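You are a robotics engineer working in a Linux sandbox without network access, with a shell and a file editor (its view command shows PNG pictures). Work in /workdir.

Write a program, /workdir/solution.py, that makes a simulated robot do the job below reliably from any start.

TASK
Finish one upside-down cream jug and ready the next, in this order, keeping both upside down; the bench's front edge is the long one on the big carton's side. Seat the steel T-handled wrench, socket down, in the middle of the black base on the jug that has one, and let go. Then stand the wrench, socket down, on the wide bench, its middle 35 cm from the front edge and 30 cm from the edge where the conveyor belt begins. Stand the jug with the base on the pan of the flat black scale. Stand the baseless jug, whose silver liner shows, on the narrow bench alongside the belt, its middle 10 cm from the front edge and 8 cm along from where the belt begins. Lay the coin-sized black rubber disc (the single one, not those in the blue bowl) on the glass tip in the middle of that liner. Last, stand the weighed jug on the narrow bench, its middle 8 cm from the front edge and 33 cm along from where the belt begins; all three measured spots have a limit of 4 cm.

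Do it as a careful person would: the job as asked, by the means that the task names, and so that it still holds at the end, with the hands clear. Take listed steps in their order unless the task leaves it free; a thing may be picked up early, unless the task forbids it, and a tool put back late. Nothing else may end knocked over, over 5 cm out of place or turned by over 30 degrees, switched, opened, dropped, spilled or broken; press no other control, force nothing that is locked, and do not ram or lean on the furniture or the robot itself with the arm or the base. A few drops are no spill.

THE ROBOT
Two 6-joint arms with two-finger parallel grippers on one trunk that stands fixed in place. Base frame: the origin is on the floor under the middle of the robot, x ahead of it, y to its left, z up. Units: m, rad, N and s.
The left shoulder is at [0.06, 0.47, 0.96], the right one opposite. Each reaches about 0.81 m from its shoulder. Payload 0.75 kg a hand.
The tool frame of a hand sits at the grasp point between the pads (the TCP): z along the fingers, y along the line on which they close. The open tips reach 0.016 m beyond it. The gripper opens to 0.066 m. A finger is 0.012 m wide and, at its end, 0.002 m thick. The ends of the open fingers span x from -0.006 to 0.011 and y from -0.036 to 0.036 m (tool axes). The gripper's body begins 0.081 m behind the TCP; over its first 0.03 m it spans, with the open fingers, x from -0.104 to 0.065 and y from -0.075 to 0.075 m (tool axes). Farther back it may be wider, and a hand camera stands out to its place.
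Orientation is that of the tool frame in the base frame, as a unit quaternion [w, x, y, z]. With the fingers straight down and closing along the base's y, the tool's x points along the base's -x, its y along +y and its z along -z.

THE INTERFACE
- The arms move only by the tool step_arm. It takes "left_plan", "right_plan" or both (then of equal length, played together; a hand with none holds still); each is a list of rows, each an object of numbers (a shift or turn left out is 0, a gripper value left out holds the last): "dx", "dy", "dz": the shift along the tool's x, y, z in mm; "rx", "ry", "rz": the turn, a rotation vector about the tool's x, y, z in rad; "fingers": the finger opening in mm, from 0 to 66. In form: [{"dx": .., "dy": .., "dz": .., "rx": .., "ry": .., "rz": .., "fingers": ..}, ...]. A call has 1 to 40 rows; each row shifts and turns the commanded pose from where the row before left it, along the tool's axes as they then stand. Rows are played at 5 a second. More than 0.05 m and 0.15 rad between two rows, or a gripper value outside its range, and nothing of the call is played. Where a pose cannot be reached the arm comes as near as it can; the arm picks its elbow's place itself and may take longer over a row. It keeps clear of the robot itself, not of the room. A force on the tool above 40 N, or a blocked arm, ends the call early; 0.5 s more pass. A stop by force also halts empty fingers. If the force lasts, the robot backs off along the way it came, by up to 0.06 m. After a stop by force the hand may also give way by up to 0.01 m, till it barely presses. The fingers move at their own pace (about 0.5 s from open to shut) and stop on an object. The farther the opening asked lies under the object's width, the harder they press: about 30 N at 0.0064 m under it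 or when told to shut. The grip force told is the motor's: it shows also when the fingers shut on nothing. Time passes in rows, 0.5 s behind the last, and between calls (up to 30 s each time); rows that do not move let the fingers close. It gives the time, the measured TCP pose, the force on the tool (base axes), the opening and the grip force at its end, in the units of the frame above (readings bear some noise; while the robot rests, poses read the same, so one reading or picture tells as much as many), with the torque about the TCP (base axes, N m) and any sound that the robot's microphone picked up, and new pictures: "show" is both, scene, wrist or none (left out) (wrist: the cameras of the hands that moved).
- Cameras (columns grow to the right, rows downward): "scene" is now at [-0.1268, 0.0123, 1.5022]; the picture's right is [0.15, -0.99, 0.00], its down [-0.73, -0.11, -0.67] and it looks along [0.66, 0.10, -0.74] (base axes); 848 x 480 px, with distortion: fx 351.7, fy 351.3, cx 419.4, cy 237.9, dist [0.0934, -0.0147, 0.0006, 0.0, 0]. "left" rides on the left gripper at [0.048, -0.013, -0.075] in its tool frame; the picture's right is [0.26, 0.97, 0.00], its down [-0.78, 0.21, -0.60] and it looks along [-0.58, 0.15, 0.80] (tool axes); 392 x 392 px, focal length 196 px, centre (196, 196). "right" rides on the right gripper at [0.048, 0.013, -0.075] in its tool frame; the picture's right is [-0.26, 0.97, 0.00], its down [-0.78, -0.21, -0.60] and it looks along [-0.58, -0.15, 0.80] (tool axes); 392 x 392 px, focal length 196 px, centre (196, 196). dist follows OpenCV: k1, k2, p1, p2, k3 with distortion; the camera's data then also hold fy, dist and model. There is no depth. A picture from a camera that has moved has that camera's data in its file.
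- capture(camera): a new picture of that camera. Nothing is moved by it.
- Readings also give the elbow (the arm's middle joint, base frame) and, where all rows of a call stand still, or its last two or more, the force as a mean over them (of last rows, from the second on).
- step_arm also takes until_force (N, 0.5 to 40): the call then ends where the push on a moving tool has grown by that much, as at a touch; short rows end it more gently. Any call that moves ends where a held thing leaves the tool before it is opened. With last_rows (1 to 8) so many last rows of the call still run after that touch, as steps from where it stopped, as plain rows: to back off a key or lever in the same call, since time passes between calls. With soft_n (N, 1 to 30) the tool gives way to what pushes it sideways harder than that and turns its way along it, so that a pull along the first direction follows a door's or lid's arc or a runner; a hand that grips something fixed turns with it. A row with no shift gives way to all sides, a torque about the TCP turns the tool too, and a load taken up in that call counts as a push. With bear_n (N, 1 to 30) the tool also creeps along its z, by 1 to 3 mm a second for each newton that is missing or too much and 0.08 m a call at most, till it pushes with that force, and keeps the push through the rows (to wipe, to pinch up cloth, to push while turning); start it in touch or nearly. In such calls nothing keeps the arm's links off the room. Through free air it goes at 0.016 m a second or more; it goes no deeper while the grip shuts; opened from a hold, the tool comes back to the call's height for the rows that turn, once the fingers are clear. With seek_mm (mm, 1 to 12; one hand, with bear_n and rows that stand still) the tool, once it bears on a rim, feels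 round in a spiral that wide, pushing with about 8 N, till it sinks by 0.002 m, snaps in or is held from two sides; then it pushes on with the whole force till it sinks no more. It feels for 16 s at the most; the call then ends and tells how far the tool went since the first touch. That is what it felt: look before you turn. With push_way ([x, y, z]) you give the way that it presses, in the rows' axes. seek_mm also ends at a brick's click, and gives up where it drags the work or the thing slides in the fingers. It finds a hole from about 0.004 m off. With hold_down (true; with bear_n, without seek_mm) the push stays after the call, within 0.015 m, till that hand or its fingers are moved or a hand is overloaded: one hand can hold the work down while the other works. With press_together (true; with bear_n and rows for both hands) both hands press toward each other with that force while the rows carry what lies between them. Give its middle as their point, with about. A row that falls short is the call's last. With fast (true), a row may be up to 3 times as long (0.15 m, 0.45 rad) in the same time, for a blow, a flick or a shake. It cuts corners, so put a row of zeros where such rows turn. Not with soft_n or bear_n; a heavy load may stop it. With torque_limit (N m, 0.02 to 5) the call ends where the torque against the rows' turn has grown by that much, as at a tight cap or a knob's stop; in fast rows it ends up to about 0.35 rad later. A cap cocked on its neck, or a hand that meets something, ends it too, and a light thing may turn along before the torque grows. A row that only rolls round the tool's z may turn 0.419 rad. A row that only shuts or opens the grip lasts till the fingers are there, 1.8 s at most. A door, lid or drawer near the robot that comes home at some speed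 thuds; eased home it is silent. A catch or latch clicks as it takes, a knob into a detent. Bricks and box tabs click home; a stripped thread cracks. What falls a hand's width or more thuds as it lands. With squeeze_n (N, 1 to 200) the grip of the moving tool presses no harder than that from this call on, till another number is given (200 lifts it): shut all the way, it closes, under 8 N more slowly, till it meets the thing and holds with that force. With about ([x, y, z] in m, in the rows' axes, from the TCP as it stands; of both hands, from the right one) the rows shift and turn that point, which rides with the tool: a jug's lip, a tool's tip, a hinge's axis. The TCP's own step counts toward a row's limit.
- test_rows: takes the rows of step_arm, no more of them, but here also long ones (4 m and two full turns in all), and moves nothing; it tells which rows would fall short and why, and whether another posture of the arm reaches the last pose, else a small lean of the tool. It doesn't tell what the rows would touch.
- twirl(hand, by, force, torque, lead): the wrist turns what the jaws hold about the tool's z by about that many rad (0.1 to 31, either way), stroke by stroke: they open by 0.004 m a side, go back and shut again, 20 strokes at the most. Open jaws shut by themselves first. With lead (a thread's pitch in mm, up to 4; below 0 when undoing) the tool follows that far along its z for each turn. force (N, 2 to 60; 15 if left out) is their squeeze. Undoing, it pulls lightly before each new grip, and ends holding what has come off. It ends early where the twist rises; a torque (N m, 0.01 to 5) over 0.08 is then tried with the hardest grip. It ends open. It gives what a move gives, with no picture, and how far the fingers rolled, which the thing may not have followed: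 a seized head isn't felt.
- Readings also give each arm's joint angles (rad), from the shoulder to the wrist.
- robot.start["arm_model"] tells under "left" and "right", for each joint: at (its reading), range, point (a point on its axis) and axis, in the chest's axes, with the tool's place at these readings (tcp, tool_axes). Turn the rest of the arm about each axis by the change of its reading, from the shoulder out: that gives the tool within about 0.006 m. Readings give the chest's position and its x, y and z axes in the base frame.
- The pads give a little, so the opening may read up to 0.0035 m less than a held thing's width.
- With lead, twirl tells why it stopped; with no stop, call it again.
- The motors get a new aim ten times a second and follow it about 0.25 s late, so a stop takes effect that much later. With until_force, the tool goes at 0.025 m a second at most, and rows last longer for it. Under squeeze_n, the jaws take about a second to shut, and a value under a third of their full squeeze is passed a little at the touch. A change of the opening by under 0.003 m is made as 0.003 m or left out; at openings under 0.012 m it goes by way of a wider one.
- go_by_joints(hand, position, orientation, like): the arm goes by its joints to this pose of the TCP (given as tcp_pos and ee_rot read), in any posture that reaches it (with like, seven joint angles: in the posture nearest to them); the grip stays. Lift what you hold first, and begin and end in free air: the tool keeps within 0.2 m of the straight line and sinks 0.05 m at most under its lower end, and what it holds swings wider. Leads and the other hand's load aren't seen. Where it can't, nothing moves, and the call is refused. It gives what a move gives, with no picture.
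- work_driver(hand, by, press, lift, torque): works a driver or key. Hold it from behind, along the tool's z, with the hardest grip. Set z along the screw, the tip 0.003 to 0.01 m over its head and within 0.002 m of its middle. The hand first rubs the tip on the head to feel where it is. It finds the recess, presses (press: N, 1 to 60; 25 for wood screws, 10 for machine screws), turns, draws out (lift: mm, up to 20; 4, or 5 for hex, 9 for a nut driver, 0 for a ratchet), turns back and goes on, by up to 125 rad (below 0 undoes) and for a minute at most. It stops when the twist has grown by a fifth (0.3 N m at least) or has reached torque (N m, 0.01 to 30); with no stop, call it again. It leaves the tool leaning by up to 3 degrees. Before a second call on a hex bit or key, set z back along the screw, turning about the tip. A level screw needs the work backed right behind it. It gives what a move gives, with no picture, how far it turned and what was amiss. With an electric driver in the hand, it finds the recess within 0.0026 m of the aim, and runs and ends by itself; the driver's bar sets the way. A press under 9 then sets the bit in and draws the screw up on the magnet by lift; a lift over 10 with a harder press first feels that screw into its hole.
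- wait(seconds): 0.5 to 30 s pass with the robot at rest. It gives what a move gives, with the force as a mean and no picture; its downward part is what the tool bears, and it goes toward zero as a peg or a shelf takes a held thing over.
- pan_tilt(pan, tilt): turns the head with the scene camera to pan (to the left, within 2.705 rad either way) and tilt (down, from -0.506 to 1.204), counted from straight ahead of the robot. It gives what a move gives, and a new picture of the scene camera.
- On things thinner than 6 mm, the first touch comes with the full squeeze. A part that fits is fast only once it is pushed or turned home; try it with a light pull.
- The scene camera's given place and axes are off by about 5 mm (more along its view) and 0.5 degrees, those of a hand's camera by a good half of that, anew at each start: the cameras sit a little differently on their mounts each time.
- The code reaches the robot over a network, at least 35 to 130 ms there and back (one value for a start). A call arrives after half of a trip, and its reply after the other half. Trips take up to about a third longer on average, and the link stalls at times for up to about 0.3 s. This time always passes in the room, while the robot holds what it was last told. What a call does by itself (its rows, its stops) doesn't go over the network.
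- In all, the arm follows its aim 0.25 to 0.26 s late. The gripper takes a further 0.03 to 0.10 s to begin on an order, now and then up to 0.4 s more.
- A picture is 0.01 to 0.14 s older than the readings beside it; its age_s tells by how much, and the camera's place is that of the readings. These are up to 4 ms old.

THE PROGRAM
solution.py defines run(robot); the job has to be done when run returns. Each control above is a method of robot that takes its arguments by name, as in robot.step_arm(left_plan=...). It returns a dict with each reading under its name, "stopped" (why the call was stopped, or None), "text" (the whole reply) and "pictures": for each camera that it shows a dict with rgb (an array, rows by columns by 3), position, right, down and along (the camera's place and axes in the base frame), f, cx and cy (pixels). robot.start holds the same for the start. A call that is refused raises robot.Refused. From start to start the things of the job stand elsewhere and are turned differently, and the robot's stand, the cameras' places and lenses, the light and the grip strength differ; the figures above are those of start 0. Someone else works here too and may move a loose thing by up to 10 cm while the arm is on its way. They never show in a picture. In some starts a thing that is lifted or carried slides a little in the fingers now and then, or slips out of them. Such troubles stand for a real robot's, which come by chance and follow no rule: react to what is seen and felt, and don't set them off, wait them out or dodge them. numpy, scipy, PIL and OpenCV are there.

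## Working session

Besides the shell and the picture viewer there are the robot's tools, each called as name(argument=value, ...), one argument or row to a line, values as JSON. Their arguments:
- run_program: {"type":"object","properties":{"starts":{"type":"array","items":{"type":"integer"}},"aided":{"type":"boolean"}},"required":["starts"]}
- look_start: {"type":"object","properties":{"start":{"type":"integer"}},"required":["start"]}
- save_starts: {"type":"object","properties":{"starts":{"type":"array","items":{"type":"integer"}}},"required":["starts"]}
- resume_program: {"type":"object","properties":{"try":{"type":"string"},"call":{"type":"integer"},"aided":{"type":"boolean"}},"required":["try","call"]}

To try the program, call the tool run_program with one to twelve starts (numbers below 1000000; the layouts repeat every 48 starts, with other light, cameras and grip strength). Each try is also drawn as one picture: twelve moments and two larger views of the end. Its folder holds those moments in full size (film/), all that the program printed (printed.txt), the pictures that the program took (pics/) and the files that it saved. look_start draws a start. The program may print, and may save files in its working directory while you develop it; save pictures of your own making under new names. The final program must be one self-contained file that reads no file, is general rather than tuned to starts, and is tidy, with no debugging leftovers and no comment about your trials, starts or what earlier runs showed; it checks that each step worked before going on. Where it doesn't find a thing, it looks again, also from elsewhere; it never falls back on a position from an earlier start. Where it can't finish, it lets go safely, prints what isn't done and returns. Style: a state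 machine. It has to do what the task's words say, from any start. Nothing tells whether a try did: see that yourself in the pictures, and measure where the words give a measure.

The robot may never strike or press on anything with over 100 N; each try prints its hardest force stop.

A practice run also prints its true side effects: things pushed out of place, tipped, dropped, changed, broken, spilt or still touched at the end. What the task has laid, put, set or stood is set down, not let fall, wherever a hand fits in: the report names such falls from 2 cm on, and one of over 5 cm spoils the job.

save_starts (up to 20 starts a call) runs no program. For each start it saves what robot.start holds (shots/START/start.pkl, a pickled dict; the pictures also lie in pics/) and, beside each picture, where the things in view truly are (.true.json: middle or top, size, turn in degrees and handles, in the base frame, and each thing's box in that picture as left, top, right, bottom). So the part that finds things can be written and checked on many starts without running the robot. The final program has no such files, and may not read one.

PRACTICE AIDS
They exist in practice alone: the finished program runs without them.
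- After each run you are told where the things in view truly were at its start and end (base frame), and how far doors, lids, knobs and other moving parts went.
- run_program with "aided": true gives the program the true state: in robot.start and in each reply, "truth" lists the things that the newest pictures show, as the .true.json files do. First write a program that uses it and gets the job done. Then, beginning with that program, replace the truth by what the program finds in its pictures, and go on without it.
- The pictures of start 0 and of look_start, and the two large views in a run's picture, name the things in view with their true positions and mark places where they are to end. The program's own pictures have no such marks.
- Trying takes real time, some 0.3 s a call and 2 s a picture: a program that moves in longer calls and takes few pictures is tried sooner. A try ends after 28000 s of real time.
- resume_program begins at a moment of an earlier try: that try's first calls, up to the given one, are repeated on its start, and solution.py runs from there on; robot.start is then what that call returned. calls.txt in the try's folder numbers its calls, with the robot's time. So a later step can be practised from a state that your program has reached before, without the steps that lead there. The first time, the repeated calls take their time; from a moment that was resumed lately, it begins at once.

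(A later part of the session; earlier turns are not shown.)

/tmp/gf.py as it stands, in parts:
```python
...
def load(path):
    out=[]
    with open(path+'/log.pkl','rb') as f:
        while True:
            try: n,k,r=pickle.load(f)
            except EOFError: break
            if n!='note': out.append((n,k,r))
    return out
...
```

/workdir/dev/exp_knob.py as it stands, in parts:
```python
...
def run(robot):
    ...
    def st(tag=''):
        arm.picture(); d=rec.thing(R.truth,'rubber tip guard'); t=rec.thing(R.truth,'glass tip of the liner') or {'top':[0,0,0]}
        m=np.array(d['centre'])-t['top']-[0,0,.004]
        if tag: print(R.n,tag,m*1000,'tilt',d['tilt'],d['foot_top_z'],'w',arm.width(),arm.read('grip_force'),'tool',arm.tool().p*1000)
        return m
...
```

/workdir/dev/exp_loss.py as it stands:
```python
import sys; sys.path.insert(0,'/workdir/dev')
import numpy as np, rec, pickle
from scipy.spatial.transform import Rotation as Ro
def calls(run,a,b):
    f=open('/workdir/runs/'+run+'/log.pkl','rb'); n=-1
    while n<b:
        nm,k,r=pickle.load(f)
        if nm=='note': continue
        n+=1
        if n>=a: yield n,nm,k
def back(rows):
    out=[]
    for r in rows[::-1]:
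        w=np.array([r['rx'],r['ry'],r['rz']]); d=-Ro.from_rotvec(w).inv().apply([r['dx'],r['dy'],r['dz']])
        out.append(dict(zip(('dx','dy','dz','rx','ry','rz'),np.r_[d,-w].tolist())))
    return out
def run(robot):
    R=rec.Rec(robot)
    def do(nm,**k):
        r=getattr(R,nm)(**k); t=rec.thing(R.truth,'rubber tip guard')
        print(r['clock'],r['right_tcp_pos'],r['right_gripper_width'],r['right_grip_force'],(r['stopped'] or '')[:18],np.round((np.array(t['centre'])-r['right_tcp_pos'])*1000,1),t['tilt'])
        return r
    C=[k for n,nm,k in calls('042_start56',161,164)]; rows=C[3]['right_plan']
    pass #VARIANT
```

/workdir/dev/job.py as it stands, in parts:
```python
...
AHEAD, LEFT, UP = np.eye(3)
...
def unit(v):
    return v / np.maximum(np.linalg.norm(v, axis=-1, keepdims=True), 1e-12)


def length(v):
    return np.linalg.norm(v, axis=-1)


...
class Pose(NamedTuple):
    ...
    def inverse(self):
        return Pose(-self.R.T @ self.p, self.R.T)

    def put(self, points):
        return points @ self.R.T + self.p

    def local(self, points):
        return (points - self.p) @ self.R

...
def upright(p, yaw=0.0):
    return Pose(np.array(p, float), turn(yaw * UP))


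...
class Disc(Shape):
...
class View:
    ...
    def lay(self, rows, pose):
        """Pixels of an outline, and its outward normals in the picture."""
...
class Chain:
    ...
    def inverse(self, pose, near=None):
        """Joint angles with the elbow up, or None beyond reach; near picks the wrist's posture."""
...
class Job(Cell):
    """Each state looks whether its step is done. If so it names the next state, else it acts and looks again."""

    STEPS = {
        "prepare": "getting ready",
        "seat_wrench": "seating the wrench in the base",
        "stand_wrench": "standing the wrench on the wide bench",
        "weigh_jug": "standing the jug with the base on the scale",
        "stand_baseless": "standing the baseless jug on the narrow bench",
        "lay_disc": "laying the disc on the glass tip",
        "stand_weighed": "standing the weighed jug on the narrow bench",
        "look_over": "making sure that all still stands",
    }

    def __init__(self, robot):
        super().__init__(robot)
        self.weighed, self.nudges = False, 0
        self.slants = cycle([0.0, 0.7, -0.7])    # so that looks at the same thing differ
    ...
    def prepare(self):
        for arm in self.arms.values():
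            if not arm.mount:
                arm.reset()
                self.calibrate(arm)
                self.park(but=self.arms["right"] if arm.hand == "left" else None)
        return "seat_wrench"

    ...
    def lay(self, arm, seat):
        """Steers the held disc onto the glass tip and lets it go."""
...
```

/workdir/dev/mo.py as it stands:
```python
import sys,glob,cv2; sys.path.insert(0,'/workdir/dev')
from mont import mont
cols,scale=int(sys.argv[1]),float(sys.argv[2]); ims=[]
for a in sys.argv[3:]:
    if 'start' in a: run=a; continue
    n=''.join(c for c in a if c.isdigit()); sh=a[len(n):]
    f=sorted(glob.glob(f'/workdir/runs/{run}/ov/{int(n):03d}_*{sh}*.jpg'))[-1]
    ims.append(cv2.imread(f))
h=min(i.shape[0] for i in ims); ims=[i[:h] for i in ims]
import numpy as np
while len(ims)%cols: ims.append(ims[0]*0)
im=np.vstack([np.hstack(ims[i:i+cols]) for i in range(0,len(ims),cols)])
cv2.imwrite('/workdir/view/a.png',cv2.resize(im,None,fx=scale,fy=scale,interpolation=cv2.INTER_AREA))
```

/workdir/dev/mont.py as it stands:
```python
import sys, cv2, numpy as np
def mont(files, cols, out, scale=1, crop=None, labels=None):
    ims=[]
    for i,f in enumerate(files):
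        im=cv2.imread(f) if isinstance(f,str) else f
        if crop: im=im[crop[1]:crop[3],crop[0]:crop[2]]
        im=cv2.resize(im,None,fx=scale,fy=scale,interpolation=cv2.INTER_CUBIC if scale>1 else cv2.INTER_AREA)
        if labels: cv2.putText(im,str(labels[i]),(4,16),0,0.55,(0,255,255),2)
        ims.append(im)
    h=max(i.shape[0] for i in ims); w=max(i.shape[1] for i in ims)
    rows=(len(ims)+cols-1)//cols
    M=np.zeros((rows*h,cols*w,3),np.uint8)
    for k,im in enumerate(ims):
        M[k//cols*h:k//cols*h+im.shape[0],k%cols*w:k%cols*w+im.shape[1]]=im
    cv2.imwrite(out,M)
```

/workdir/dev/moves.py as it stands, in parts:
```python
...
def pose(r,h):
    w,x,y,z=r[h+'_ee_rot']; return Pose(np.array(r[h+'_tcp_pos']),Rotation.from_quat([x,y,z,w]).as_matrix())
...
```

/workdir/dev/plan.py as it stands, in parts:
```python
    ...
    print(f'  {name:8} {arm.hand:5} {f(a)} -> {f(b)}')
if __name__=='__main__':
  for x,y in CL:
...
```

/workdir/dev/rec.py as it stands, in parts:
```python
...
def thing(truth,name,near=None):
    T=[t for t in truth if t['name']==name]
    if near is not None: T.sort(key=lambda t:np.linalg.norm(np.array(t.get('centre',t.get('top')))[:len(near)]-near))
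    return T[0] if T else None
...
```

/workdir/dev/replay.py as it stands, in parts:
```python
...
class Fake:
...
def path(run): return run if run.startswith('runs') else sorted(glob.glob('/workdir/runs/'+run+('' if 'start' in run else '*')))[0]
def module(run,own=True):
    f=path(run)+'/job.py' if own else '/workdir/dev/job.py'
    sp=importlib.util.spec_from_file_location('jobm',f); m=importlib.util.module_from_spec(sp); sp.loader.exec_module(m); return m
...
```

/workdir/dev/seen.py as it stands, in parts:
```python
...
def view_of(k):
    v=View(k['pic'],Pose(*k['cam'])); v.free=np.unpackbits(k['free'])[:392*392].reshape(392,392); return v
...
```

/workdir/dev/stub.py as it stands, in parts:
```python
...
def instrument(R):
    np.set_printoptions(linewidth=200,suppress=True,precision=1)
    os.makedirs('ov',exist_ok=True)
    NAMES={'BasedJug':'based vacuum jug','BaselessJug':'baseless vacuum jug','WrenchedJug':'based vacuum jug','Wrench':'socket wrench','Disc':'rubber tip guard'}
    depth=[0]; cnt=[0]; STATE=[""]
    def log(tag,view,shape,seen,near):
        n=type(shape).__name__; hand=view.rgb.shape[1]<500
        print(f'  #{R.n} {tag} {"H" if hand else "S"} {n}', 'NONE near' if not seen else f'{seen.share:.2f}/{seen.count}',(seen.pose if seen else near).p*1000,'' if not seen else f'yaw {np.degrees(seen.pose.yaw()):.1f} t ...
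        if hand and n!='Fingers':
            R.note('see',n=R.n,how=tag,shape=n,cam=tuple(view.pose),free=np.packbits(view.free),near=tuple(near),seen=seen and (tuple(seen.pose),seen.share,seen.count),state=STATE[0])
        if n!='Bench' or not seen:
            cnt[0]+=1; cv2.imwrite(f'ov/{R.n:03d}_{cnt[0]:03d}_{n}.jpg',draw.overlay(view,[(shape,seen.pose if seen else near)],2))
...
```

```bash
cd /workdir && cp dev/stub.py solution.py; cat src/p2*.py; ./py dev/mo.py 3 0.55 042_start108 184Disc 184Base 230Base 240Base 247Base 252Base
```

```text
# ---------------------------------------------------------------- seeing

def camera_of(picture):
    u, _, vt = np.linalg.svd(np.array([picture["right"], picture["down"], picture["along"]], float).T)
    return Pose(np.array(picture["position"], float), u @ vt)


class View:
    """A picture with its camera, whose axes are the picture's right, its down and the line of sight."""

    def __init__(self, picture, pose=None):
        self.pose = pose or camera_of(picture)
        self.focal = np.array([picture["f"], picture.get("fy", picture["f"])], float)
        self.centre = np.array([picture["cx"], picture["cy"]], float) - 0.5
        self.distortion = np.array(picture.get("dist", np.zeros(5)), float)
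        self.rgb = picture["rgb"]
        self.image = np.log(cv2.GaussianBlur(picture["rgb"].astype(np.float32), (0, 0), 0.7) + 12)
        soft = cv2.GaussianBlur(self.image, (0, 0), 1.1)
        self.slopes = [cv2.Sobel(soft, cv2.CV_32F, *way, scale=0.125) for way in ((1, 0), (0, 1))]
        self.free = np.pad(np.ones(np.subtract(self.image.shape[:2], 6), np.uint8), 3)

    def project(self, points):
        q = self.pose.local(points)
        depth = np.maximum(q[..., 2], 1e-3)
        x, y = q[..., 0] / depth, q[..., 1] / depth
        if self.distortion.any():
            k1, k2, p1, p2, k3 = self.distortion
            r2 = np.minimum(x * x + y * y, 3.0)
            g = 1 + r2 * (k1 + r2 * (k2 + r2 * k3))
            x, y = x * g + 2 * p1 * x * y + p2 * (r2 + 2 * x * x), y * g + p1 * (r2 + 2 * y * y) + 2 * p2 * x * y
        return np.stack([x, y], -1) * self.focal + self.centre

    def sample(self, image, pixels):
        flat = np.clip(pixels, -1e4, 1e4).astype(np.float32).reshape(-1, 2)
        sheet = np.pad(flat, ((0, 512 - len(flat) % 512), (0, 0))).reshape(-1, 512, 2)
        values = cv2.remap(image, sheet, None, cv2.INTER_LINEAR).reshape((-1,) + image.shape[2:])
        return values[:len(flat)].reshape(pixels.shape[:-1] + image.shape[2:])

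    def sees(self, pixels):
        return self.sample(self.free, pixels) > 0

    def colours(self, points):
        """Logarithms of red, green and blue at those of the points that are in view."""
        pixels = self.project(points)
        return self.sample(self.image, pixels)[self.sees(pixels)]

    def colour(self, points):
        values = self.colours(points)
        return np.median(values, 0) if len(values) else np.full(3, np.nan)

    def hide(self, points):
        """Takes the hull of the points out of the part of the picture that is looked at."""
        points = points[self.pose.local(points)[:, 2] > 0.004]
        if len(points) > 2:
            hull = cv2.convexHull(np.clip(self.project(points), -3000, 3000).round().astype(np.int32))
            cv2.fillPoly(self.free, [hull], 0)
            cv2.polylines(self.free, [hull], True, 0, 4)

    def without(self, *things):
        """This view less what the given (shape, pose) pairs cover."""
        view = copy(self)
        view.free = self.free.copy()
        for shape, pose in things:
            for points in shape.hulls(pose.local(self.pose.p)):
                view.hide(pose.put(points))
        return view

    def lay(self, rows, pose):
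        """Pixels of an outline, and its outward normals in the picture."""
        points = pose.put(rows[:, :3])
        pixels = self.project(points)
        along = self.project(points + 1e-4 * rows[:, 3:6] @ pose.R.T) - pixels
        outward = self.project(points + 1e-4 * rows[:, 6:9] @ pose.R.T) - pixels
        normals = unit(along[:, ::-1] * [1, -1])
        return pixels, normals * np.where((normals * outward).sum(1) < 0, -1, 1)[:, None]

    def match(self, rows, pose, shifts):
        """For each shift of the pose, a score for the outline's points lying on slopes of their kind."""
        normals = self.lay(rows, pose)[1]
        pixels = self.project(pose.put(rows[:, :3]) + shifts[:, None])
        right, down = (self.sample(slope, pixels) for slope in self.slopes)
        across = step_of(right * normals[:, :1] + down * normals[:, 1:], rows[:, 9:])
        along = step_of(right * normals[:, 1:] - down * normals[:, :1], rows[:, 9:])
        return ((np.clip((across - np.abs(along)) / 0.04, -0.3, 1) - 0.25) * self.sees(pixels)).sum(1)

    def edges(self, pixels, normals, contrast, reach):
        """How far along each normal the best edge of its kind lies, and how much it is to be trusted."""
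        steps = np.arange(-reach - 1, reach + 1.01, 0.5)
        at = pixels[:, None] + normals[:, None] * steps[:, None]
        values, seen = self.sample(self.image, at), self.sees(at)
        slope = step_of(values[:, 2:] - values[:, :-2], contrast[:, None]) * (seen[:, 2:] & seen[:, :-2])
        before, here, after, offsets = slope[:, :-2], slope[:, 1:-1], slope[:, 2:], steps[2:-2]
        peaks = np.where((here >= after) & (here > before) & seen[:, 4:] & seen[:, :-4], np.maximum(here, 0), 0)
        best = np.argmax(np.sqrt(peaks) * (1 - 0.5 * (offsets / reach) ** 2), 1)
        a, b, c, peak = (part[np.arange(len(pixels)), best] for part in (before, here, after, peaks))
        between = np.clip(0.25 * (a - c) / np.minimum(a - 2 * b + c, -1e-6), -0.5, 0.5)
        return offsets[best] + between, np.clip(peak / 0.04 - 0.5, 0, 1) * self.sees(pixels)


def step_of(change, contrast):
    """The size of a change of colour, counted with its sign where a kind of contrast is expected."""
    signed, size = np.einsum("...i,...i", change, contrast), np.sqrt(np.einsum("...i,...i", change, change))
    return np.where(contrast.any(-1), signed, 0.5 * size)


class Sighting(NamedTuple):
    pose: Pose
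    share: float    # of the outline in view that lies on edges
    count: int      # points of the outline that lie on edges

    def merit(self):
        """Points on edges count for a sighting, the other points in view against it."""
        return self.count * (1.6 - 0.6 / max(self.share, 0.01))

    def or_better(self, *others):
        """This sighting, unless one of the others is clearly better."""
        best = max(others, key=Sighting.merit)
        return best if best.merit() > self.merit() + max(0.08 * self.merit(), 2) else self


def leading(scored, count):
    return [item for _, item in sorted(scored, key=lambda pair: -pair[0])[:count]]


def fit(view, shape, pose, spread, expected=None, reaches=(6, 4, 2.5, 2, 1.5)):
    """Moves the pose till the outline lies on the picture's edges.

    spread: how far it may lie from the expected pose, as shifts of the shape's top and as turns."""
    expected, spread, top = expected or pose, np.array(spread, float), shape.top * UP
    for reach in reaches:
        rows = shape.outline(pose.local(view.pose.p))
        pixels, normals = view.lay(rows, pose)
        offsets, trust = view.edges(pixels, normals, rows[:, 9:], reach)
        targets = pixels + normals * offsets[:, None]
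        for _ in range(3):
            points, pivot = pose.put(rows[:, :3]), pose.put(top)
            pixels = view.project(points)
            miss = ((targets - pixels) * normals).sum(1)
            pull = np.stack([((view.project(points + 1e-5 * e) - pixels) * normals).sum(1) * 1e5 for e in np.eye(3)], 1)
            J = np.hstack([pull, np.cross(points - pivot, pull)]) * spread
            weight = trust / (1 + (miss / max(0.5, reach / 4)) ** 2)
            off = np.r_[pivot - expected.put(top), turn_of(pose.R @ expected.R.T)] / spread
            step = spread * np.linalg.solve(J.T @ (J * weight[:, None]) + np.eye(6), J.T @ (weight * miss) - off)
            pose = pose.turned(step[3:], pivot).shifted(step[:3])
    count = int(((trust > 0.5) & (np.abs(miss) < 0.9)).sum())
    return Sighting(pose, count / max(view.sees(pixels).sum(), 1), count)


def search(view, shape, near, extent, turns, most):
    """The poses that suit the picture best: up to extent (x, y, z) from near, turned by one of the turns."""
    step = 2.5 * length(near.put(shape.top * UP) - view.pose.p) / view.focal[0]
    tiles = np.ceil(np.array(extent[:2]) / 0.04).astype(int)
    half = np.r_[extent[:2] / tiles, extent[2]]
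    counts = (half / [step, step, 2 * step] + 0.5).astype(int)
    shifts = grid(*[np.arange(-n, n + 1) * h / max(n, 1) for h, n in zip(half, counts)])
    rough = []
    for middle in grid(*[h * np.arange(1 - n, n, 2) for h, n in zip(half, (*tiles, 1))]):
        pose = near.shifted(middle)
        scores = view.match(shape.outline(pose.local(view.pose.p), turning_part=False), pose, shifts)
        rough.append((scores.max(), pose, scores))
    found, is_round = [], len(shape.round_outline(AHEAD + UP)) > 0
    for best, pose, scores in sorted(rough, key=lambda tile: -tile[0])[:2 * most if is_round else None]:
        good = np.argsort(-scores)[:12 if is_round else None]
        for angle in turns:
            turned = pose @ upright(np.zeros(3), angle)
            rows = shape.outline(turned.local(view.pose.p), round_part=False)
            total = scores[good] + view.match(rows, turned, shifts[good])
            found.append((total.max(), turned.shifted(shifts[good[total.argmax()]])))
    poses = []
    for pose in leading(found, None):
        if len(poses) < most and all(length(pose.p - other.p) > 3 * step or abs(wrap(pose.yaw() - other.yaw())) > 0.5
                                     for other in poses):
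            poses.append(pose)
    return poses


def find(view, shape, near, extent, spread, swing=0.12, most=3, sway=0.0):
    """The best sighting up to extent from near, turned by up to swing and tilted by up to sway; or None."""
    swing, found = min(swing, shape.symmetry / 2), []
    turns = np.linspace(-swing, swing, 2 * int(swing / (0.04 if swing < 0.5 else 0.09)) + 1)
    for tilt in grid([0, -sway, sway], [0, -sway, sway], [0])[:9 if sway else 1]:
        for pose in search(view, shape, near.turned(tilt, near.put(shape.top * UP)), np.array(extent), turns, most):
            seen = fit(view, shape, pose, spread, Pose(np.r_[pose.p[:2], near.p[2]], pose.R))
            if (seen.share >= shape.least_share and seen.count >= shape.least_count
                    and (extent[0] < 0.02 or shape.has_colour(view, seen.pose))):
                found.append(seen)
        if any(seen.share > 0.8 for seen in found):
            break
    return max(found, key=Sighting.merit, default=None)


def refit(view, shape, seen, guesses, shifts, spread, reaches):
    """The sighting, or a clearly better one that starts from a shifted guess, or from a turn about its axis."""
    tried = []
    for pose in guesses:
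        scores = view.match(shape.outline(pose.local(view.pose.p), turning_part=False), pose, shifts)
        tried.append((scores.max(), pose.shifted(shifts[scores.argmax()])))
    seen = seen.or_better(*[fit(view, shape, pose, spread, reaches=reaches) for pose in leading(tried, 8)])
    spun = [seen.pose @ upright(np.zeros(3), by) for by in np.linspace(-0.24, 0.24, 8)] if shape.symmetry else []
    return seen.or_better(seen, *[fit(view, shape, pose, spread, reaches=(3, 2, 1.5)) for pose in spun])


def find_held(view, shape, tool, last):
    """The best sighting of a thing that may have slid or swung between the pads since its last pose."""
    is_disc = isinstance(shape, Disc)
    spread = [0.0015] * 3 + [0.03] * 3 if is_disc else [0.004] * 3 + [0.06, 0.06, 0.015]
    unmoved, best = fit(view, shape, last, [1e-6] * 6, reaches=(1.5,)), fit(view, shape, last, spread)
    if best.share < 0.8:
        shifts = grid(np.linspace(-1, 1, 21), [-0.13, 0, 0.13], np.linspace(-0.4, 1, 12)) * shape.slide @ tool.R.T
        level = unit(np.cross(tool.R[:, 1], UP))
        guesses = [last.turned(by * tool.R[:, 1] + roll * level, last.p if is_disc else tool.p)
                   for by, roll in grid(shape.swings, np.linspace(-0.12, 0.12, 5))]
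        best = refit(view, shape, best, guesses, shifts, spread, (3, 2, 1.5) if is_disc else (6, 4, 2.5, 2, 1.5))
    return unmoved.or_better(best)


def find_resting(view, shape, seat):
    """The best sighting of a thing that lies in its seat, or beside it and leaning."""
    spread, reaches = [0.003, 0.003, 0.003, 0.06, 0.06, 0.04], (3, 2.5, 2, 1.5)
    best = fit(view, shape, seat, spread, reaches=reaches)
    shifts = grid(*[np.linspace(-0.012, 0.012, 17)] * 2, [0.0, 0.004, 0.008])
    if best.share < 0.88:
        best = refit(view, shape.in_seat(), best, [seat @ pose for pose in shape.leans()], shifts, spread, reaches)
    if best.share < 0.75:
        far = refit(view, shape, best, [seat @ pose for pose in shape.strays()], shifts - 0.004 * UP, spread, reaches)
        best = far if far.share > shape.least_share + 0.1 else best
    return best._replace(pose=seat @ shape.rested(seat.inverse() @ best.pose, seat.local(view.pose.p)))


def find_fingers(pictures, stated, opening):
    """How the dark fingers lie if their hand's camera sits as stated, from the brightest pixels of its pictures."""
    view = View(dict(pictures[0], rgb=np.max([picture["rgb"] for picture in pictures], 0)), stated)
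    fingers, home = Fingers(opening), upright(np.zeros(3))
    rows, shifts = fingers.turning_outline(None), grid(*[np.arange(-10, 11) / 1000] * 3)
    rows = rows[rows[:, 2] > 0.0]
    grey, normals = cv2.GaussianBlur(view.image.mean(2), (0, 0), 1.3), view.lay(rows, home)[1]
    pixels = view.project(rows[:, :3] + shifts[:, None])
    outside = np.minimum(view.sample(grey, pixels + 2 * normals), view.sample(grey, pixels + 6 * normals))
    rough = home.shifted(shifts[(outside - view.sample(grey, pixels - 2 * normals)).sum(1).argmax()])
    return fit(view, fingers, rough, [0.003] * 3 + [0.005] * 3, home, reaches=(3, 2.5, 2))
```

View /workdir/view/a.png

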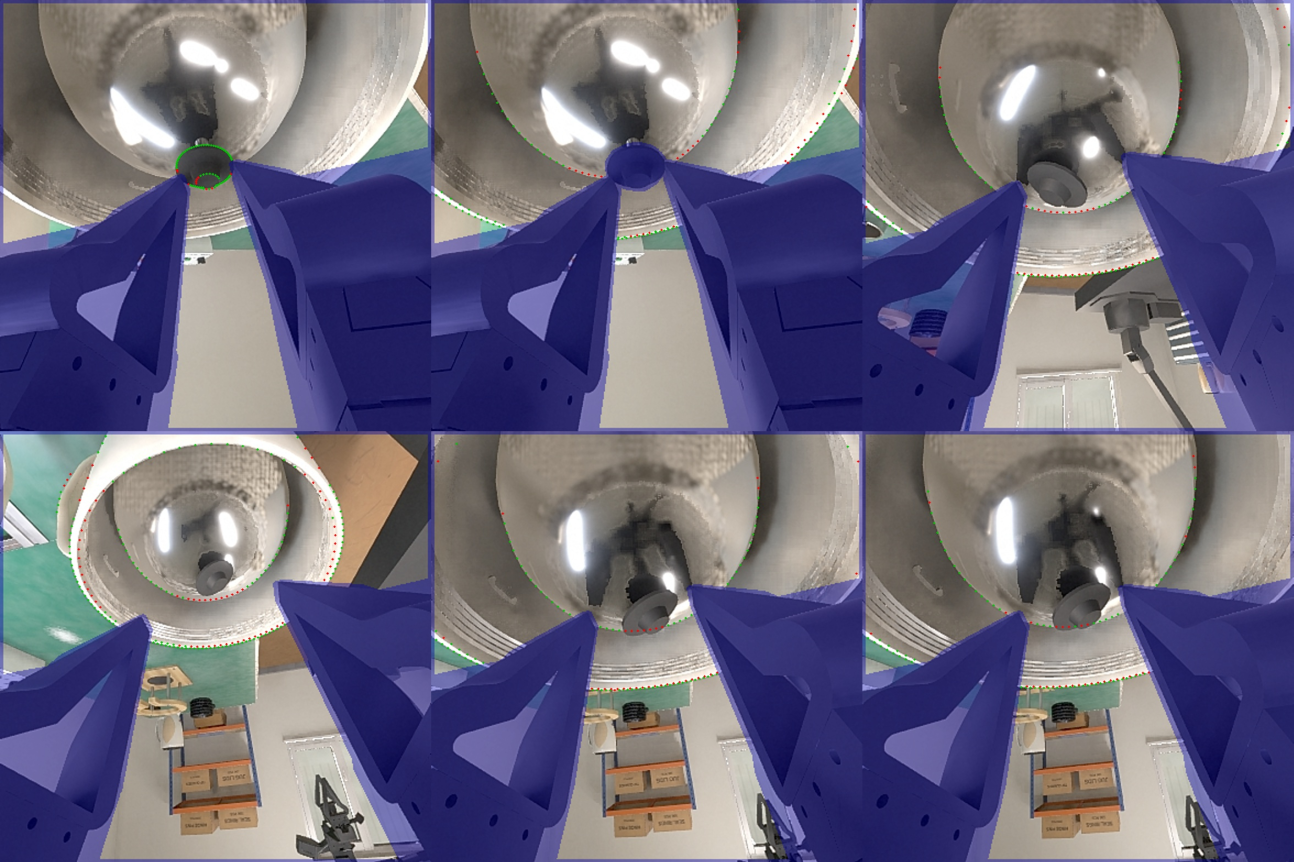

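```bash
cd /workdir && cat dev/replay.py; cat dev/seen.py; grep -n "class Fingers" -A45 src/p1*.py
```

```text
import sys,glob,os,importlib.util; sys.path.insert(0,'/workdir/dev')
import rec, numpy as np
np.set_printoptions(linewidth=200,suppress=True,precision=3)
class End(BaseException): pass
class Fake:
    class Refused(Exception): pass
    def __init__(s,L,stop): s.L=L; s.n=0; s.start=L[0][2]; s.stop=stop
    def __getattr__(s,name):
        def call(**kw):
            if s.n>=min(s.stop,len(s.L)-1): raise End
            if name=='go_by_joints' and (s.L[s.n+1][0]!=name or np.abs(np.subtract(kw['position'],s.L[s.n+1][1]['position'])).max()>1e-6): raise s.Refused('replayed')
            s.n+=1; assert s.L[s.n][0]==name,(s.n,name,s.L[s.n][0]); return s.L[s.n][2]
        return call
def path(run): return run if run.startswith('runs') else sorted(glob.glob('/workdir/runs/'+run+('' if 'start' in run else '*')))[0]
def module(run,own=True):
    f=path(run)+'/job.py' if own else '/workdir/dev/job.py'
    sp=importlib.util.spec_from_file_location('jobm',f); m=importlib.util.module_from_spec(sp); sp.loader.exec_module(m); return m
def replay(run,stop,m=None,hook=None):
    m=m or module(run); L=rec.load(path(run)); F=Fake(L,stop); J=m.Job(F)
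    if hook: hook(m,J,F)
    try: J.run()
    except End: pass
    return m,J,F
import sys,glob; sys.path.insert(0,'/workdir/dev')
from job import *; import rec, draw; from mont import mont
np.set_printoptions(linewidth=200,suppress=True,precision=1)
def sights(run,shape=None):
    L=rec.load('/workdir/runs/'+run,notes=True); calls=[x for x in L if x[0]!='note']; out=[]
    for n,k,r in L:
        if n=='note' and k['tag']=='see' and (shape is None or k['shape'] in shape):
            r=calls[k['n']][2]; h=[c for c in r['pictures'] if c!='scene'][0]
            k=dict(k,run=run,hand=h,pic=r['pictures'][h],truth=r.get('truth'),reply=r); out.append(k)
    return out
def view_of(k):
    v=View(k['pic'],Pose(*k['cam'])); v.free=np.unpackbits(k['free'])[:392*392].reshape(392,392); return v
def pose_of(k): return Pose(*(k['seen'][0] if k['seen'] else k['near']))
def crop(v,things,point,half,k=4,g=.7):
    im=draw.overlay(v,things,k,g); c=((v.project(point)+.5)*k).astype(int); h=half*k
    return np.pad(im,((h,h),(h,h),(0,0)))[max(c[1],0):max(c[1],0)+2*h,max(c[0],0):max(c[0],0)+2*h].copy()
423:class Fingers(Shape):
424-    """In the tool's frame. The y of a point on a finger is counted from its pad."""
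425-
426-    EDGES = np.array([[[0.0, -0.2, 18.1], [-20.7, 5.5, -37.5]],
427-                      [[7.9, 0.8, 17.9], [12.2, 10.4, -3.5]],
428-                      [[5.8, 0.2, 15.6], [2.2, 0.1, 15.4]]]) / 1000
429-    BLADE = np.array([[8, -0.5, 16], [0, -0.5, 16], [8, 2.5, 16], [0, 2.5, 16], [15.5, 17, -18], [13, 2, -18],
430-                      [-25, 6, -48], [-25, 30, -48], [15, 25, -40], [15, 4, -40]]) / 1000
431-    KNUCKLE = np.array([[x, y, z] for x, z in ((-22, -50), (-22, -70), (20, -32), (27, -42), (27, -70))
432-                        for y in (4, 60)]) / 1000
433-
434-    def __init__(self, opening):
435-        self.opening = opening
436-
437-    def both(self, points):
438-        return [(points + self.opening / 2 * LEFT) * [1, side, 1] for side in (1, -1)]
439-
440-    def turning_outline(self, eye):
441-        return np.vstack([segment(*edge, out, count, DARK) for edges, side in zip(self.both(self.EDGES), (1, -1))
442-                          for edge, out, count in zip(edges, (-side * LEFT, side * LEFT + UP, UP), (30, 16, 6))])
443-
444-    def hulls(self, eye):
445-        return self.both(self.BLADE) + self.both(self.KNUCKLE)
```

```bash
cd /workdir && cat > dev/t_lay.py <<'E'
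import sys,glob,pickle,io,contextlib,os
from seen import *
import replay as rp
def build(run):
    L=rec.load('/workdir/runs/'+run,notes=True); calls=[x for x in L if x[0]!='note']
    m=rp.module('runs/'+run); F=rp.Fake(calls,40); J=m.Job(F)
    with contextlib.redirect_stdout(io.StringIO()):
        try: J.prepare()
        except BaseException as e: print('prep',e,file=sys.stderr)
    out=[]; cur=None; lastfind=None
    for n,k,r in L:
        if n!='note' or k['tag']!='see' or k['state']!='lay_disc': continue
        r=calls[k['n']][2]; h=[c for c in r['pictures'] if c!='scene'][0]
        if J.arms[h].mount is None: continue
        e=dict(k,pic=r['pictures'][h],w=r[h+'_gripper_width'],F=r[h+'_grip_force'],truth=r['truth'],mount=tuple(J.arms[h].mount),hand=h)
        if k['how']=='find' and k['shape']=='Disc': lastfind=e; cur=None
        elif k['how']=='held':
            if cur is None: cur=dict(run=run,before=lastfind,steps=[]); out.append(cur)
            cur['steps'].append(e)
        elif k['how']=='find' and cur and cur['steps'][-1]['n']==k['n']: cur['steps'][-1]['jug']={x:k[x] for x in ('seen','near','free')}
    return out
if __name__=='__main__':
    D=[]
    for d in sorted(glob.glob('/workdir/runs/03[5-9]_start*')+glob.glob('/workdir/runs/04[0-2]_start*')):
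        try: D+=build(os.path.basename(d))
        except Exception as e: print(d,repr(e))
    pickle.dump(D,open('/tmp/lay.pkl','wb')); print(len(D))
E
time ./py dev/t_lay.py
```

```text
62prep (1, 'step_arm', 'go_by_joints')

real	0m45.031s
user	0m44.093s
sys	0m2.175s
```

```bash
cd /workdir && cat > dev/t_lay2.py <<'E'
import pickle
from seen import *
D=pickle.load(open('/tmp/lay.pkl','rb'))
def tool_of(e): return Pose(*e['cam'])@Pose(*e['mount']).inverse()
def axis(T):
    b=rec.thing(T,'baseless vacuum jug'); t=rec.thing(T,'glass tip of the liner')
    a=upright(b['centre'],np.radians(b['yaw'])).put(np.array([-.025,0,-.121]))
    if t and length(np.array(t['top'])[:2]-a[:2])<.003: a[:2]=(a[:2]+t['top'][:2])/2
    return np.r_[a[:2],.943]
def miss(e):
    d=rec.thing(e['truth'],'rubber tip guard'); return np.array(d['centre'])-[0,0,.0042]-axis(e['truth']),d['tilt']
def hovers(c):
    out=[]
    for e in c['steps']:
        try: m,t=miss(e)
        except Exception: continue
        if 'jug' in e and e['jug']['seen'] and .008<m[2]<.022 and t<6: out.append((e,m))
    return out
if __name__=='__main__':
  R=[]
  for c in D:
    H=hovers(c)
    if not H or not c['before'] or not c['before']['seen']: continue
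    p0=tool_of(c['before']).local(c['before']['seen'][0][0]); est=[];tru=[]
    for e,m in H:
        T=tool_of(e); seat=Pose(*e['jug']['seen'][0]).put(.223*UP)
        est.append(T.local(e['seen'][0][0])); tru.append(T.local(seat+m))
    est,tru=np.mean(est,0),np.mean(tru,0); ray=unit(tru-e['mount'][0]); err=est-tru
    R.append(np.r_[p0,est,tru,err@ray,e['w']]*1000)
    print(c['run'].replace('start',''),len(H),'p0',p0*1000,'est',est*1000,'true',tru*1000,'ray %.1f'%(err@ray*1000),'rest',(err-ray*(err@ray))*1000,'w %.1f'%(e['w']*1000),'sh %.2f %.2f'%(e['seen'][1],e['jug']['seen'][1]))
  R=np.array(R); np.set_printoptions(precision=2)
  for n,x in (('p0-true',R[:,:3]-R[:,6:9]),('est-true',R[:,3:6]-R[:,6:9]),('true',R[:,6:9])): print(n,np.median(x,0),x.std(0),1.48*np.median(np.abs(x-np.median(x,0)),0))
E
./py dev/t_lay2.py
```

```text
035_13 1 p0 [ 7.5 -0.9 15.5] est [ 8.2  0.2 13.8] true [ 9.   1.1 14.4] ray -0.1 rest [-0.9 -0.9 -0.5] w 24.0 sh 0.86 0.89
035_18 3 p0 [ 6.9  0.7 15.7] est [ 6.   0.2 13.7] true [ 6.9  0.  14.4] ray -0.3 rest [-1.   0.1 -0.5] w 23.4 sh 0.88 0.78
035_26 1 p0 [ 8.6  0.1 15.7] est [ 8.2  0.2 15.3] true [ 8.7  0.2 15.4] ray 0.1 rest [-0.5 -0.  -0.2] w 22.6 sh 0.88 0.75
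035_3 3 p0 [ 9.1 -1.1 16. ] est [ 9.7  0.3 14.8] true [10.2 -0.1 14.9] ray 0.0 rest [-0.5  0.4 -0.1] w 23.1 sh 0.87 0.78
035_7 1 p0 [10.4  1.4 16.1] est [12.9  0.2 14.1] true [14.1  0.2 14.4] ray 0.1 rest [-1.1  0.  -0.5] w 23.8 sh 0.82 0.75
035_9 3 p0 [ 7.1 -1.7 15.4] est [ 8.9  0.4 14.1] true [ 9.1  0.2 16.7] ray -2.4 rest [-1.  -0.1 -0.4] w 22.6 sh 0.84 0.85
035_9 2 p0 [ 8.3 -1.3 15.3] est [ 8.6  0.3 13.5] true [ 9.2  0.9 15.3] ray -1.4 rest [-1.1 -0.7 -0.5] w 22.9 sh 0.82 0.80
035_9 3 p0 [ 9.3 -1.3 15. ] est [11.6 -0.2 13.5] true [12.1  1.2 14. ] ray -0.1 rest [-0.6 -1.4 -0.4] w 23.7 sh 0.86 0.82
036_11 2 p0 [ 7.8 -1.5 15.9] est [ 7.8  0.2 15.5] true [ 8.7  0.2 14.9] ray 0.9 rest [-0.5  0.1 -0.2] w 23.9 sh 0.87 0.72
036_14 2 p0 [ 7.8  2.1 15.5] est [ 6.7  0.4 15.4] true [ 7.1  0.1 16.6] ray -1.0 rest [-0.8  0.2 -0.4] w 23.0 sh 0.96 0.75
036_16 2 p0 [ 7.6  0.2 16.5] est [ 6.3  0.  15.2] true [ 7.1  0.5 14.9] ray 0.7 rest [-0.6 -0.4 -0.3] w 23.7 sh 0.92 0.71
036_17 2 p0 [ 9.1  1.3 16.2] est [ 9.1 -0.1 17.9] true [10.4  0.3 15.2] ray 3.0 rest [-0.2 -0.  -0.1] w 25.2 sh 0.80 0.76
036_8 3 p0 [ 9.2 -1.1 16.8] est [ 9.8  0.4 14.9] true [10.8  0.5 14.2] ray 1.0 rest [-0.6  0.  -0.3] w 23.2 sh 0.75 0.83
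038_20 2 p0 [10.5  1.7 16.5] est [10.9 -0.2 15.5] true [10.3 -0.3 15.6] ray -0.4 rest [0.5 0.  0.2] w 24.1 sh 0.80 0.69
038_21 2 p0 [ 9.6 -1.2 17. ] est [11.3  0.4 14. ] true [12.2  0.4 13.6] ray 0.8 rest [-0.6  0.  -0.3] w 23.8 sh 0.72 0.79
038_22 1 p0 [ 7.6  1.  15.1] est [ 8.5  0.3 14.5] true [ 8.3  0.4 15.3] ray -0.7 rest [-0.1 -0.2 -0.1] w 24.1 sh 0.79 0.89
038_23 2 p0 [ 7.4  0.3 17.1] est [ 8.   0.4 16.4] true [ 8.6 -0.4 16.2] ray 0.3 rest [-0.5  0.8 -0.1] w 23.8 sh 0.85 0.78
038_24 1 p0 [ 9.1 -0.8 15.1] est [ 9.2  0.2 13.1] true [10.4  0.3 14.4] ray -0.7 rest [-1.4 -0.2 -0.6] w 23.7 sh 0.84 0.83
038_25 2 p0 [ 9.4  0.9 15.6] est [10.1  0.2 14.6] true [10.4  0.9 15.2] ray -0.4 rest [-0.4 -0.7 -0.3] w 24.2 sh 0.87 0.82
038_27 2 p0 [ 7.   0.4 16.5] est [ 7.9  0.  15. ] true [ 7.9  0.5 15. ] ray 0.1 rest [ 0.1 -0.4 -0. ] w 24.1 sh 0.82 0.74
038_28 1 p0 [ 9.2  0.1 16.1] est [ 8.  -0.  16.8] true [ 9.3  0.6 15.8] ray 1.5 rest [-0.7 -0.4 -0.4] w 24.1 sh 0.88 0.72
038_29 3 p0 [ 9.4  2.1 15.8] est [12.   0.4 12.6] true [12.1  0.6 13.9] ray -1.1 rest [-0.6 -0.3 -0.3] w 23.5 sh 0.76 0.81
039_49 2 p0 [ 8.6 -0.9 15.4] est [ 9.4  0.4 14.1] true [ 9.9  0.3 14.7] ray -0.3 rest [-0.7  0.  -0.3] w 22.8 sh 0.81 0.67
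039_54 3 p0 [ 9.8  2.3 16.8] est [11.4 -0.1 13.8] true [10.6  0.5 14.7] ray -1.0 rest [ 0.4 -0.8  0.1] w 23.7 sh 0.79 0.71
039_56 2 p0 [ 7.4 -1.4 15.9] est [ 7.7 -0.1 14.9] true [ 8.7  0.9 14.1] ray 1.2 rest [-0.5 -0.8 -0.3] w 24.1 sh 0.87 0.79
039_60 1 p0 [ 8.5  0.3 15.7] est [ 5.8  0.2 15.1] true [ 6.4  1.3 16.8] ray -1.2 rest [-1.  -1.3 -0.6] w 23.0 sh 0.94 0.80
039_62 1 p0 [10.4  0.  15.8] est [10.5 -0.3 14.2] true [11.5 -0.8 13.3] ray 1.1 rest [-0.6  0.6 -0.2] w 23.2 sh 0.82 0.73
039_66 1 p0 [ 8.9  0.9 15.8] est [ 8.6  0.1 14.7] true [10.2  0.4 14.6] ray 0.8 rest [-1.3 -0.1 -0.6] w 23.5 sh 0.78 0.78
039_67 1 p0 [ 8.5  0.4 16.6] est [ 7.5 -0.1 17.1] true [ 8.7  1.4 15.9] ray 1.8 rest [-0.5 -1.3 -0.4] w 24.1 sh 0.83 0.79
039_68 1 p0 [ 8.5  0.5 15.9] est [ 8.2  0.4 15.8] true [ 7.3 -0.7 16.3] ray -0.9 rest [0.6 0.9 0.4] w 23.5 sh 0.83 0.79
039_74 1 p0 [ 8.8  0.1 16.2] est [ 8.3 -0.  15.5] true [ 8.9 -0.2 14.8] ray 0.9 rest [-0.3  0.3 -0.1] w 23.7 sh 0.88 0.79
040_106 2 p0 [ 7.3 -0.  15.8] est [ 6.5  0.2 15.5] true [ 6.5  1.3 15.8] ray -0.2 rest [-0.1 -1.2 -0.2] w 23.8 sh 0.86 0.81
040_108 1 p0 [ 7.   0.2 16.1] est [ 6.8  0.1 16.6] true [ 7.4  0.  16.7] ray 0.2 rest [-0.6  0.1 -0.2] w 24.8 sh 0.79 0.78
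040_48 2 p0 [ 8.6  0.7 16.7] est [ 8.2  0.  16.3] true [ 9.9  0.6 14.7] ray 2.2 rest [-0.8 -0.3 -0.4] w 24.6 sh 0.90 0.74
040_53 2 p0 [ 9.  -0.6 15.8] est [ 9.1  0.  14.7] true [ 9.8  0.5 14.8] ray 0.3 rest [-0.6 -0.4 -0.4] w 23.3 sh 0.79 0.76
040_56 2 p0 [ 6.8  0.6 15.8] est [ 9.2  0.2 13.5] true [ 9.7  0.1 13.9] ray -0.1 rest [-0.5  0.1 -0.2] w 24.9 sh 0.79 0.73
040_57 1 p0 [ 7.5 -1.3 15.6] est [ 7.1 -0.  14.5] true [ 7.2  0.  15.4] ray -0.8 rest [-0.4 -0.1 -0.2] w 24.2 sh 0.83 0.78
040_61 1 p0 [11.1 -1.5 15.8] est [11.1  0.  13.6] true [11.5  0.4 13.3] ray 0.4 rest [-0.3 -0.3 -0.2] w 24.8 sh 0.82 0.62
040_63 1 p0 [ 9.6  0.9 15. ] est [ 9.9  0.4 13.9] true [11.  -0.2 13.3] ray 0.9 rest [-0.8  0.8 -0.2] w 24.1 sh 0.83 0.78
040_70 2 p0 [ 7.   1.2 15.6] est [ 8.1  0.2 14.8] true [ 8.8  0.2 16.1] ray -0.9 rest [-1.1 -0.1 -0.5] w 23.0 sh 0.85 0.73
041_108 1 p0 [ 8.3 -0.7 15.9] est [ 7.6  0.4 15.6] true [ 7.6 -0.2 17. ] ray -1.4 rest [-0.5  0.3 -0.2] w 22.9 sh 0.83 0.78
041_53 1 p0 [ 9.4 -1.8 16.2] est [ 8.3 -0.  16. ] true [ 8.9 -0.4 16. ] ray 0.1 rest [-0.5  0.4 -0.2] w 23.1 sh 0.77 0.78
041_55 2 p0 [ 8.   1.2 15.5] est [ 6.8  0.1 14.2] true [ 7.6  0.4 14.5] ray 0.2 rest [-0.7 -0.3 -0.4] w 24.4 sh 0.80 0.83
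041_56 2 p0 [ 8.1 -1.9 16.1] est [ 8.3  0.1 15.4] true [ 9.5  0.8 15.2] ray 0.7 rest [-0.9 -0.6 -0.5] w 24.9 sh 0.85 0.78
041_57 4 p0 [ 8.8 -0.3 15.6] est [ 9.7  0.5 11.8] true [ 9.1  1.2 14.3] ray -2.5 rest [-0.4 -1.  -0.3] w 24.4 sh 0.83 0.76
041_61 1 p0 [ 8.5  0.8 16.2] est [ 9.1  0.2 15.6] true [ 9.2 -0.2 15.6] ray -0.0 rest [-0.2  0.4 -0. ] w 24.8 sh 0.80 0.60
041_63 1 p0 [ 7.9  2.3 15.5] est [ 6.5  0.4 15.1] true [ 7.6 -0.2 15.3] ray 0.2 rest [-1.   0.6 -0.3] w 23.2 sh 0.96 0.71
042_108 1 p0 [ 8.6  0.5 15.3] est [11.6  0.9 10. ] true [10.2 -0.2 13.9] ray -4.2 rest [-0.2  0.5  0. ] w 25.2 sh 0.87 0.69
042_50 1 p0 [ 9.  -2.2 16.3] est [ 8.5 -0.2 16.9] true [ 9.4 -0.2 15.4] ray 1.7 rest [-0.2  0.3 -0.1] w 24.3 sh 0.84 0.74
042_51 2 p0 [ 6.7  0.8 16. ] est [ 6.7  0.3 14.8] true [ 7.6  0.1 15.3] ray -0.1 rest [-0.9  0.2 -0.4] w 22.8 sh 0.97 0.79
042_53 3 p0 [ 9.6  0.  16. ] est [ 9.1  0.2 15.5] true [ 9.7  0.4 15.8] ray 0.0 rest [-0.7 -0.2 -0.3] w 22.9 sh 0.84 0.78
042_55 2 p0 [ 8.2 -1.  15.6] est [ 8.4  0.1 13.5] true [ 9.2  0.2 14.3] ray -0.4 rest [-1.  -0.2 -0.4] w 24.1 sh 0.78 0.79
042_57 4 p0 [ 7.5  1.4 16. ] est [ 8.4  0.3 15.7] true [ 8.4  0.3 16.5] ray -0.7 rest [-0.3 -0.1 -0.1] w 23.8 sh 0.89 0.73
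042_58 1 p0 [ 6.6 -0.6 16.6] est [ 5.9  0.1 15.8] true [ 6.5  1.  15. ] ray 1.1 rest [-0.1 -0.8 -0.2] w 23.1 sh 0.86 0.83
042_63 1 p0 [ 8.5  1.4 15.7] est [ 9.5  0.3 14.3] true [10.3 -0.1 14.5] ray 0.0 rest [-0.9  0.4 -0.3] w 23.8 sh 0.91 0.75
p0-true [-0.87 -0.08  0.95] [1.09 1.33 1.  ] [1.03 1.62 0.97]
est-true [-0.65 -0.07 -0.22] [0.62 0.56 1.07] [0.48 0.56 0.76]
true [ 9.18  0.29 14.95] [1.62 0.5  0.94] [1.68 0.42 0.91]
```

```bash
cd /workdir && cat > dev/t_lay3.py <<'E'
from t_lay2 import *
def items():
    for c in D:
        H=hovers(c)
        if not H or not c['before'] or not c['before']['seen']: continue
        T0=tool_of(c['before']); up=T0.R.T@Pose(*c['before']['seen'][0]).R[:,2]; up0=T0.R[2]
        yield c,H,up0
def truth_in_tool(e,m):
    return tool_of(e).local(Pose(*e['jug']['seen'][0]).put(.223*UP)+m)
if __name__=='__main__':
  rows=[]
  for c,H,up in items():
    tru=np.mean([truth_in_tool(e,m) for e,m in H],0); r=[]
    for s in (.76,.79,.82,.85,.88):
        res=[]
        for e,m in H:
            T=tool_of(e); P=Pose(*e['seen'][0]); across=P.R.T@T.R[:,1]
            sh=Disc(np.eye(3)-(1-s)*np.outer(across,across)); v=view_of(e)
            f=fit(v,sh,P,[.01]*3+[.03]*3,reaches=(3,2,1.5,1.5)); ray=unit(tru-e['mount'][0])
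            res.append([f.share,(T.local(f.pose.p)-tru)@ray*1000])
        r.append(np.mean(res,0))
    r=np.array(r); s0=np.interp(0,r[:,1],(.76,.79,.82,.85,.88))
    h=(tru-[.008,0,.016])@up*1000
    rows.append([e['w']*1000,s0*29,h,tru[0]*1000,up[0],e['F']])
    print(c['run'].replace('start',''),'w %.1f F %.1f'%(e['w']*1000,e['F']),'share',(r[:,0]*100).round().astype(int),'ray',r[:,1],'best %.1f'%(s0*29),'h %.1f'%h,'lean %.2f'%up[0])
  R=np.array(rows); np.set_printoptions(precision=2)
  print(np.polyfit(R[:,0]-23.8,R[:,1],1),(R[:,1]-np.polyval(np.polyfit(R[:,0],R[:,1],1),R[:,0])).std()); print('h',R[:,2].mean(),R[:,2].std(),np.corrcoef(R.T).round(2))
E
./py dev/t_lay3.py | tail -32
```

```text
039_74 w 23.7 F 4.3 share [77 82 83 88 85] ray [-3.6 -1.7 -0.   2.   3.6] best 23.8 h 0.7 lean -0.45
040_106 w 23.8 F 3.6 share [68 74 81 87 86] ray [-4.6 -3.2 -1.7  0.   1.7] best 24.6 h 0.5 lean -0.20
040_108 w 24.8 F 2.7 share [63 66 77 76 81] ray [-4.7 -4.3 -3.2 -1.2  0.8] best 25.2 h -0.5 lean -0.30
040_48 w 24.6 F 3.3 share [66 81 89 92 89] ray [-2.7 -2.7 -1.2  0.8  2.7] best 24.3 h 0.3 lean -0.44
040_53 w 23.3 F 4.7 share [69 74 76 82 82] ray [-4.1 -2.7 -0.8  1.2  3.4] best 24.1 h 0.6 lean -0.30
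040_56 w 24.9 F 2.6 share [56 67 72 77 83] ray [-2.6 -4.3 -3.5 -2.  -0.2] best 25.5 h 1.5 lean -0.29
040_57 w 24.2 F 3.1 share [66 71 76 82 83] ray [-5.8 -4.7 -2.9 -0.9  0.6] best 25.2 h 0.8 lean -0.30
040_61 w 24.8 F 2.7 share [52 62 70 76 83] ray [-3.6 -3.4 -2.1 -0.9  0.5] best 25.2 h 1.5 lean -0.30
040_63 w 24.1 F 3.3 share [75 83 85 87 88] ray [-6.5 -4.4 -2.   0.4  2.7] best 24.5 h 1.1 lean -0.44
040_70 w 23.0 F 5.5 share [74 83 87 85 88] ray [-3.3 -2.8 -1.4  0.6  2.6] best 24.4 h -0.3 lean -0.29
041_108 w 22.9 F 4.8 share [77 82 85 87 83] ray [-4.  -2.8 -1.   1.   2.9] best 24.2 h -0.9 lean -0.30
041_53 w 23.1 F 5.5 share [74 75 80 77 73] ray [-2.1 -1.   0.4  1.7  3.2] best 23.5 h -0.3 lean -0.30
041_55 w 24.4 F 2.9 share [70 73 75 77 79] ray [-3.4 -2.9 -1.9 -0.8  0.4] best 25.3 h 1.6 lean -0.30
041_56 w 24.9 F 2.9 share [63 69 75 80 87] ray [-1.6 -4.  -2.7 -1.   0.8] best 25.1 h 0.3 lean -0.30
041_57 w 24.4 F 3.4 share [71 75 78 82 85] ray [-9.1 -7.4 -5.1 -2.8 -0.8] best 25.5 h 1.3 lean -0.30
041_61 w 24.8 F 2.4 share [57 60 65 75 83] ray [-3.8 -3.2 -2.4 -1.8 -0.6] best 25.5 h -0.0 lean -0.30
041_63 w 23.2 F 4.7 share [ 95  97 100 100  91] ray [-2.8 -1.   0.7  2.4  3.5] best 23.4 h 0.8 lean -0.44
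042_108 w 25.2 F 2.3 share [57 69 78 91 92] ray [-6.2 -6.5 -5.2 -3.5 -1.6] best 25.5 h 1.4 lean -0.30
042_50 w 24.3 F 3.2 share [61 74 80 84 85] ray [-3.1 -2.4 -0.7  1.4  3.5] best 24.1 h -0.1 lean -0.44
042_51 w 22.8 F 5.4 share [97 98 95 94 86] ray [-3.4 -1.7  0.1  1.5  2.3] best 23.7 h 0.8 lean -0.44
042_53 w 22.9 F 5.3 share [76 77 84 83 77] ray [-3.3 -1.4  0.4  2.4  4.6] best 23.6 h -0.4 lean -0.31
042_55 w 24.1 F 3.2 share [69 73 77 80 82] ray [-2.5 -2.  -2.9 -1.2  0.8] best 25.2 h 1.2 lean -0.30
042_57 w 23.8 F 4.0 share [68 82 86 85 86] ray [-5.  -3.7 -1.9 -0.1  1.4] best 24.7 h -0.6 lean -0.56
042_58 w 23.1 F 5.6 share [73 77 81 87 85] ray [-3.6 -1.5  0.7  2.5  4.4] best 23.5 h 1.5 lean -0.30
042_63 w 23.8 F 3.7 share [78 85 87 91 90] ray [-5.5 -3.6 -1.6  0.9  3.2] best 24.3 h 0.3 lean -0.44
[ 0.71 24.44] 0.39910350064811184
h 0.44519037737354195 0.7218931316860829 [[ 1.    0.77  0.23  0.18  0.11 -0.89]
 [ 0.77  1.    0.24  0.1   0.37 -0.78]
 [ 0.23  0.24  1.   -0.03  0.33 -0.19]
 [ 0.18  0.1  -0.03  1.   -0.08 -0.15]
 [ 0.11  0.37  0.33 -0.08  1.   -0.16]
 [-0.89 -0.78 -0.19 -0.15 -0.16  1.  ]]
```

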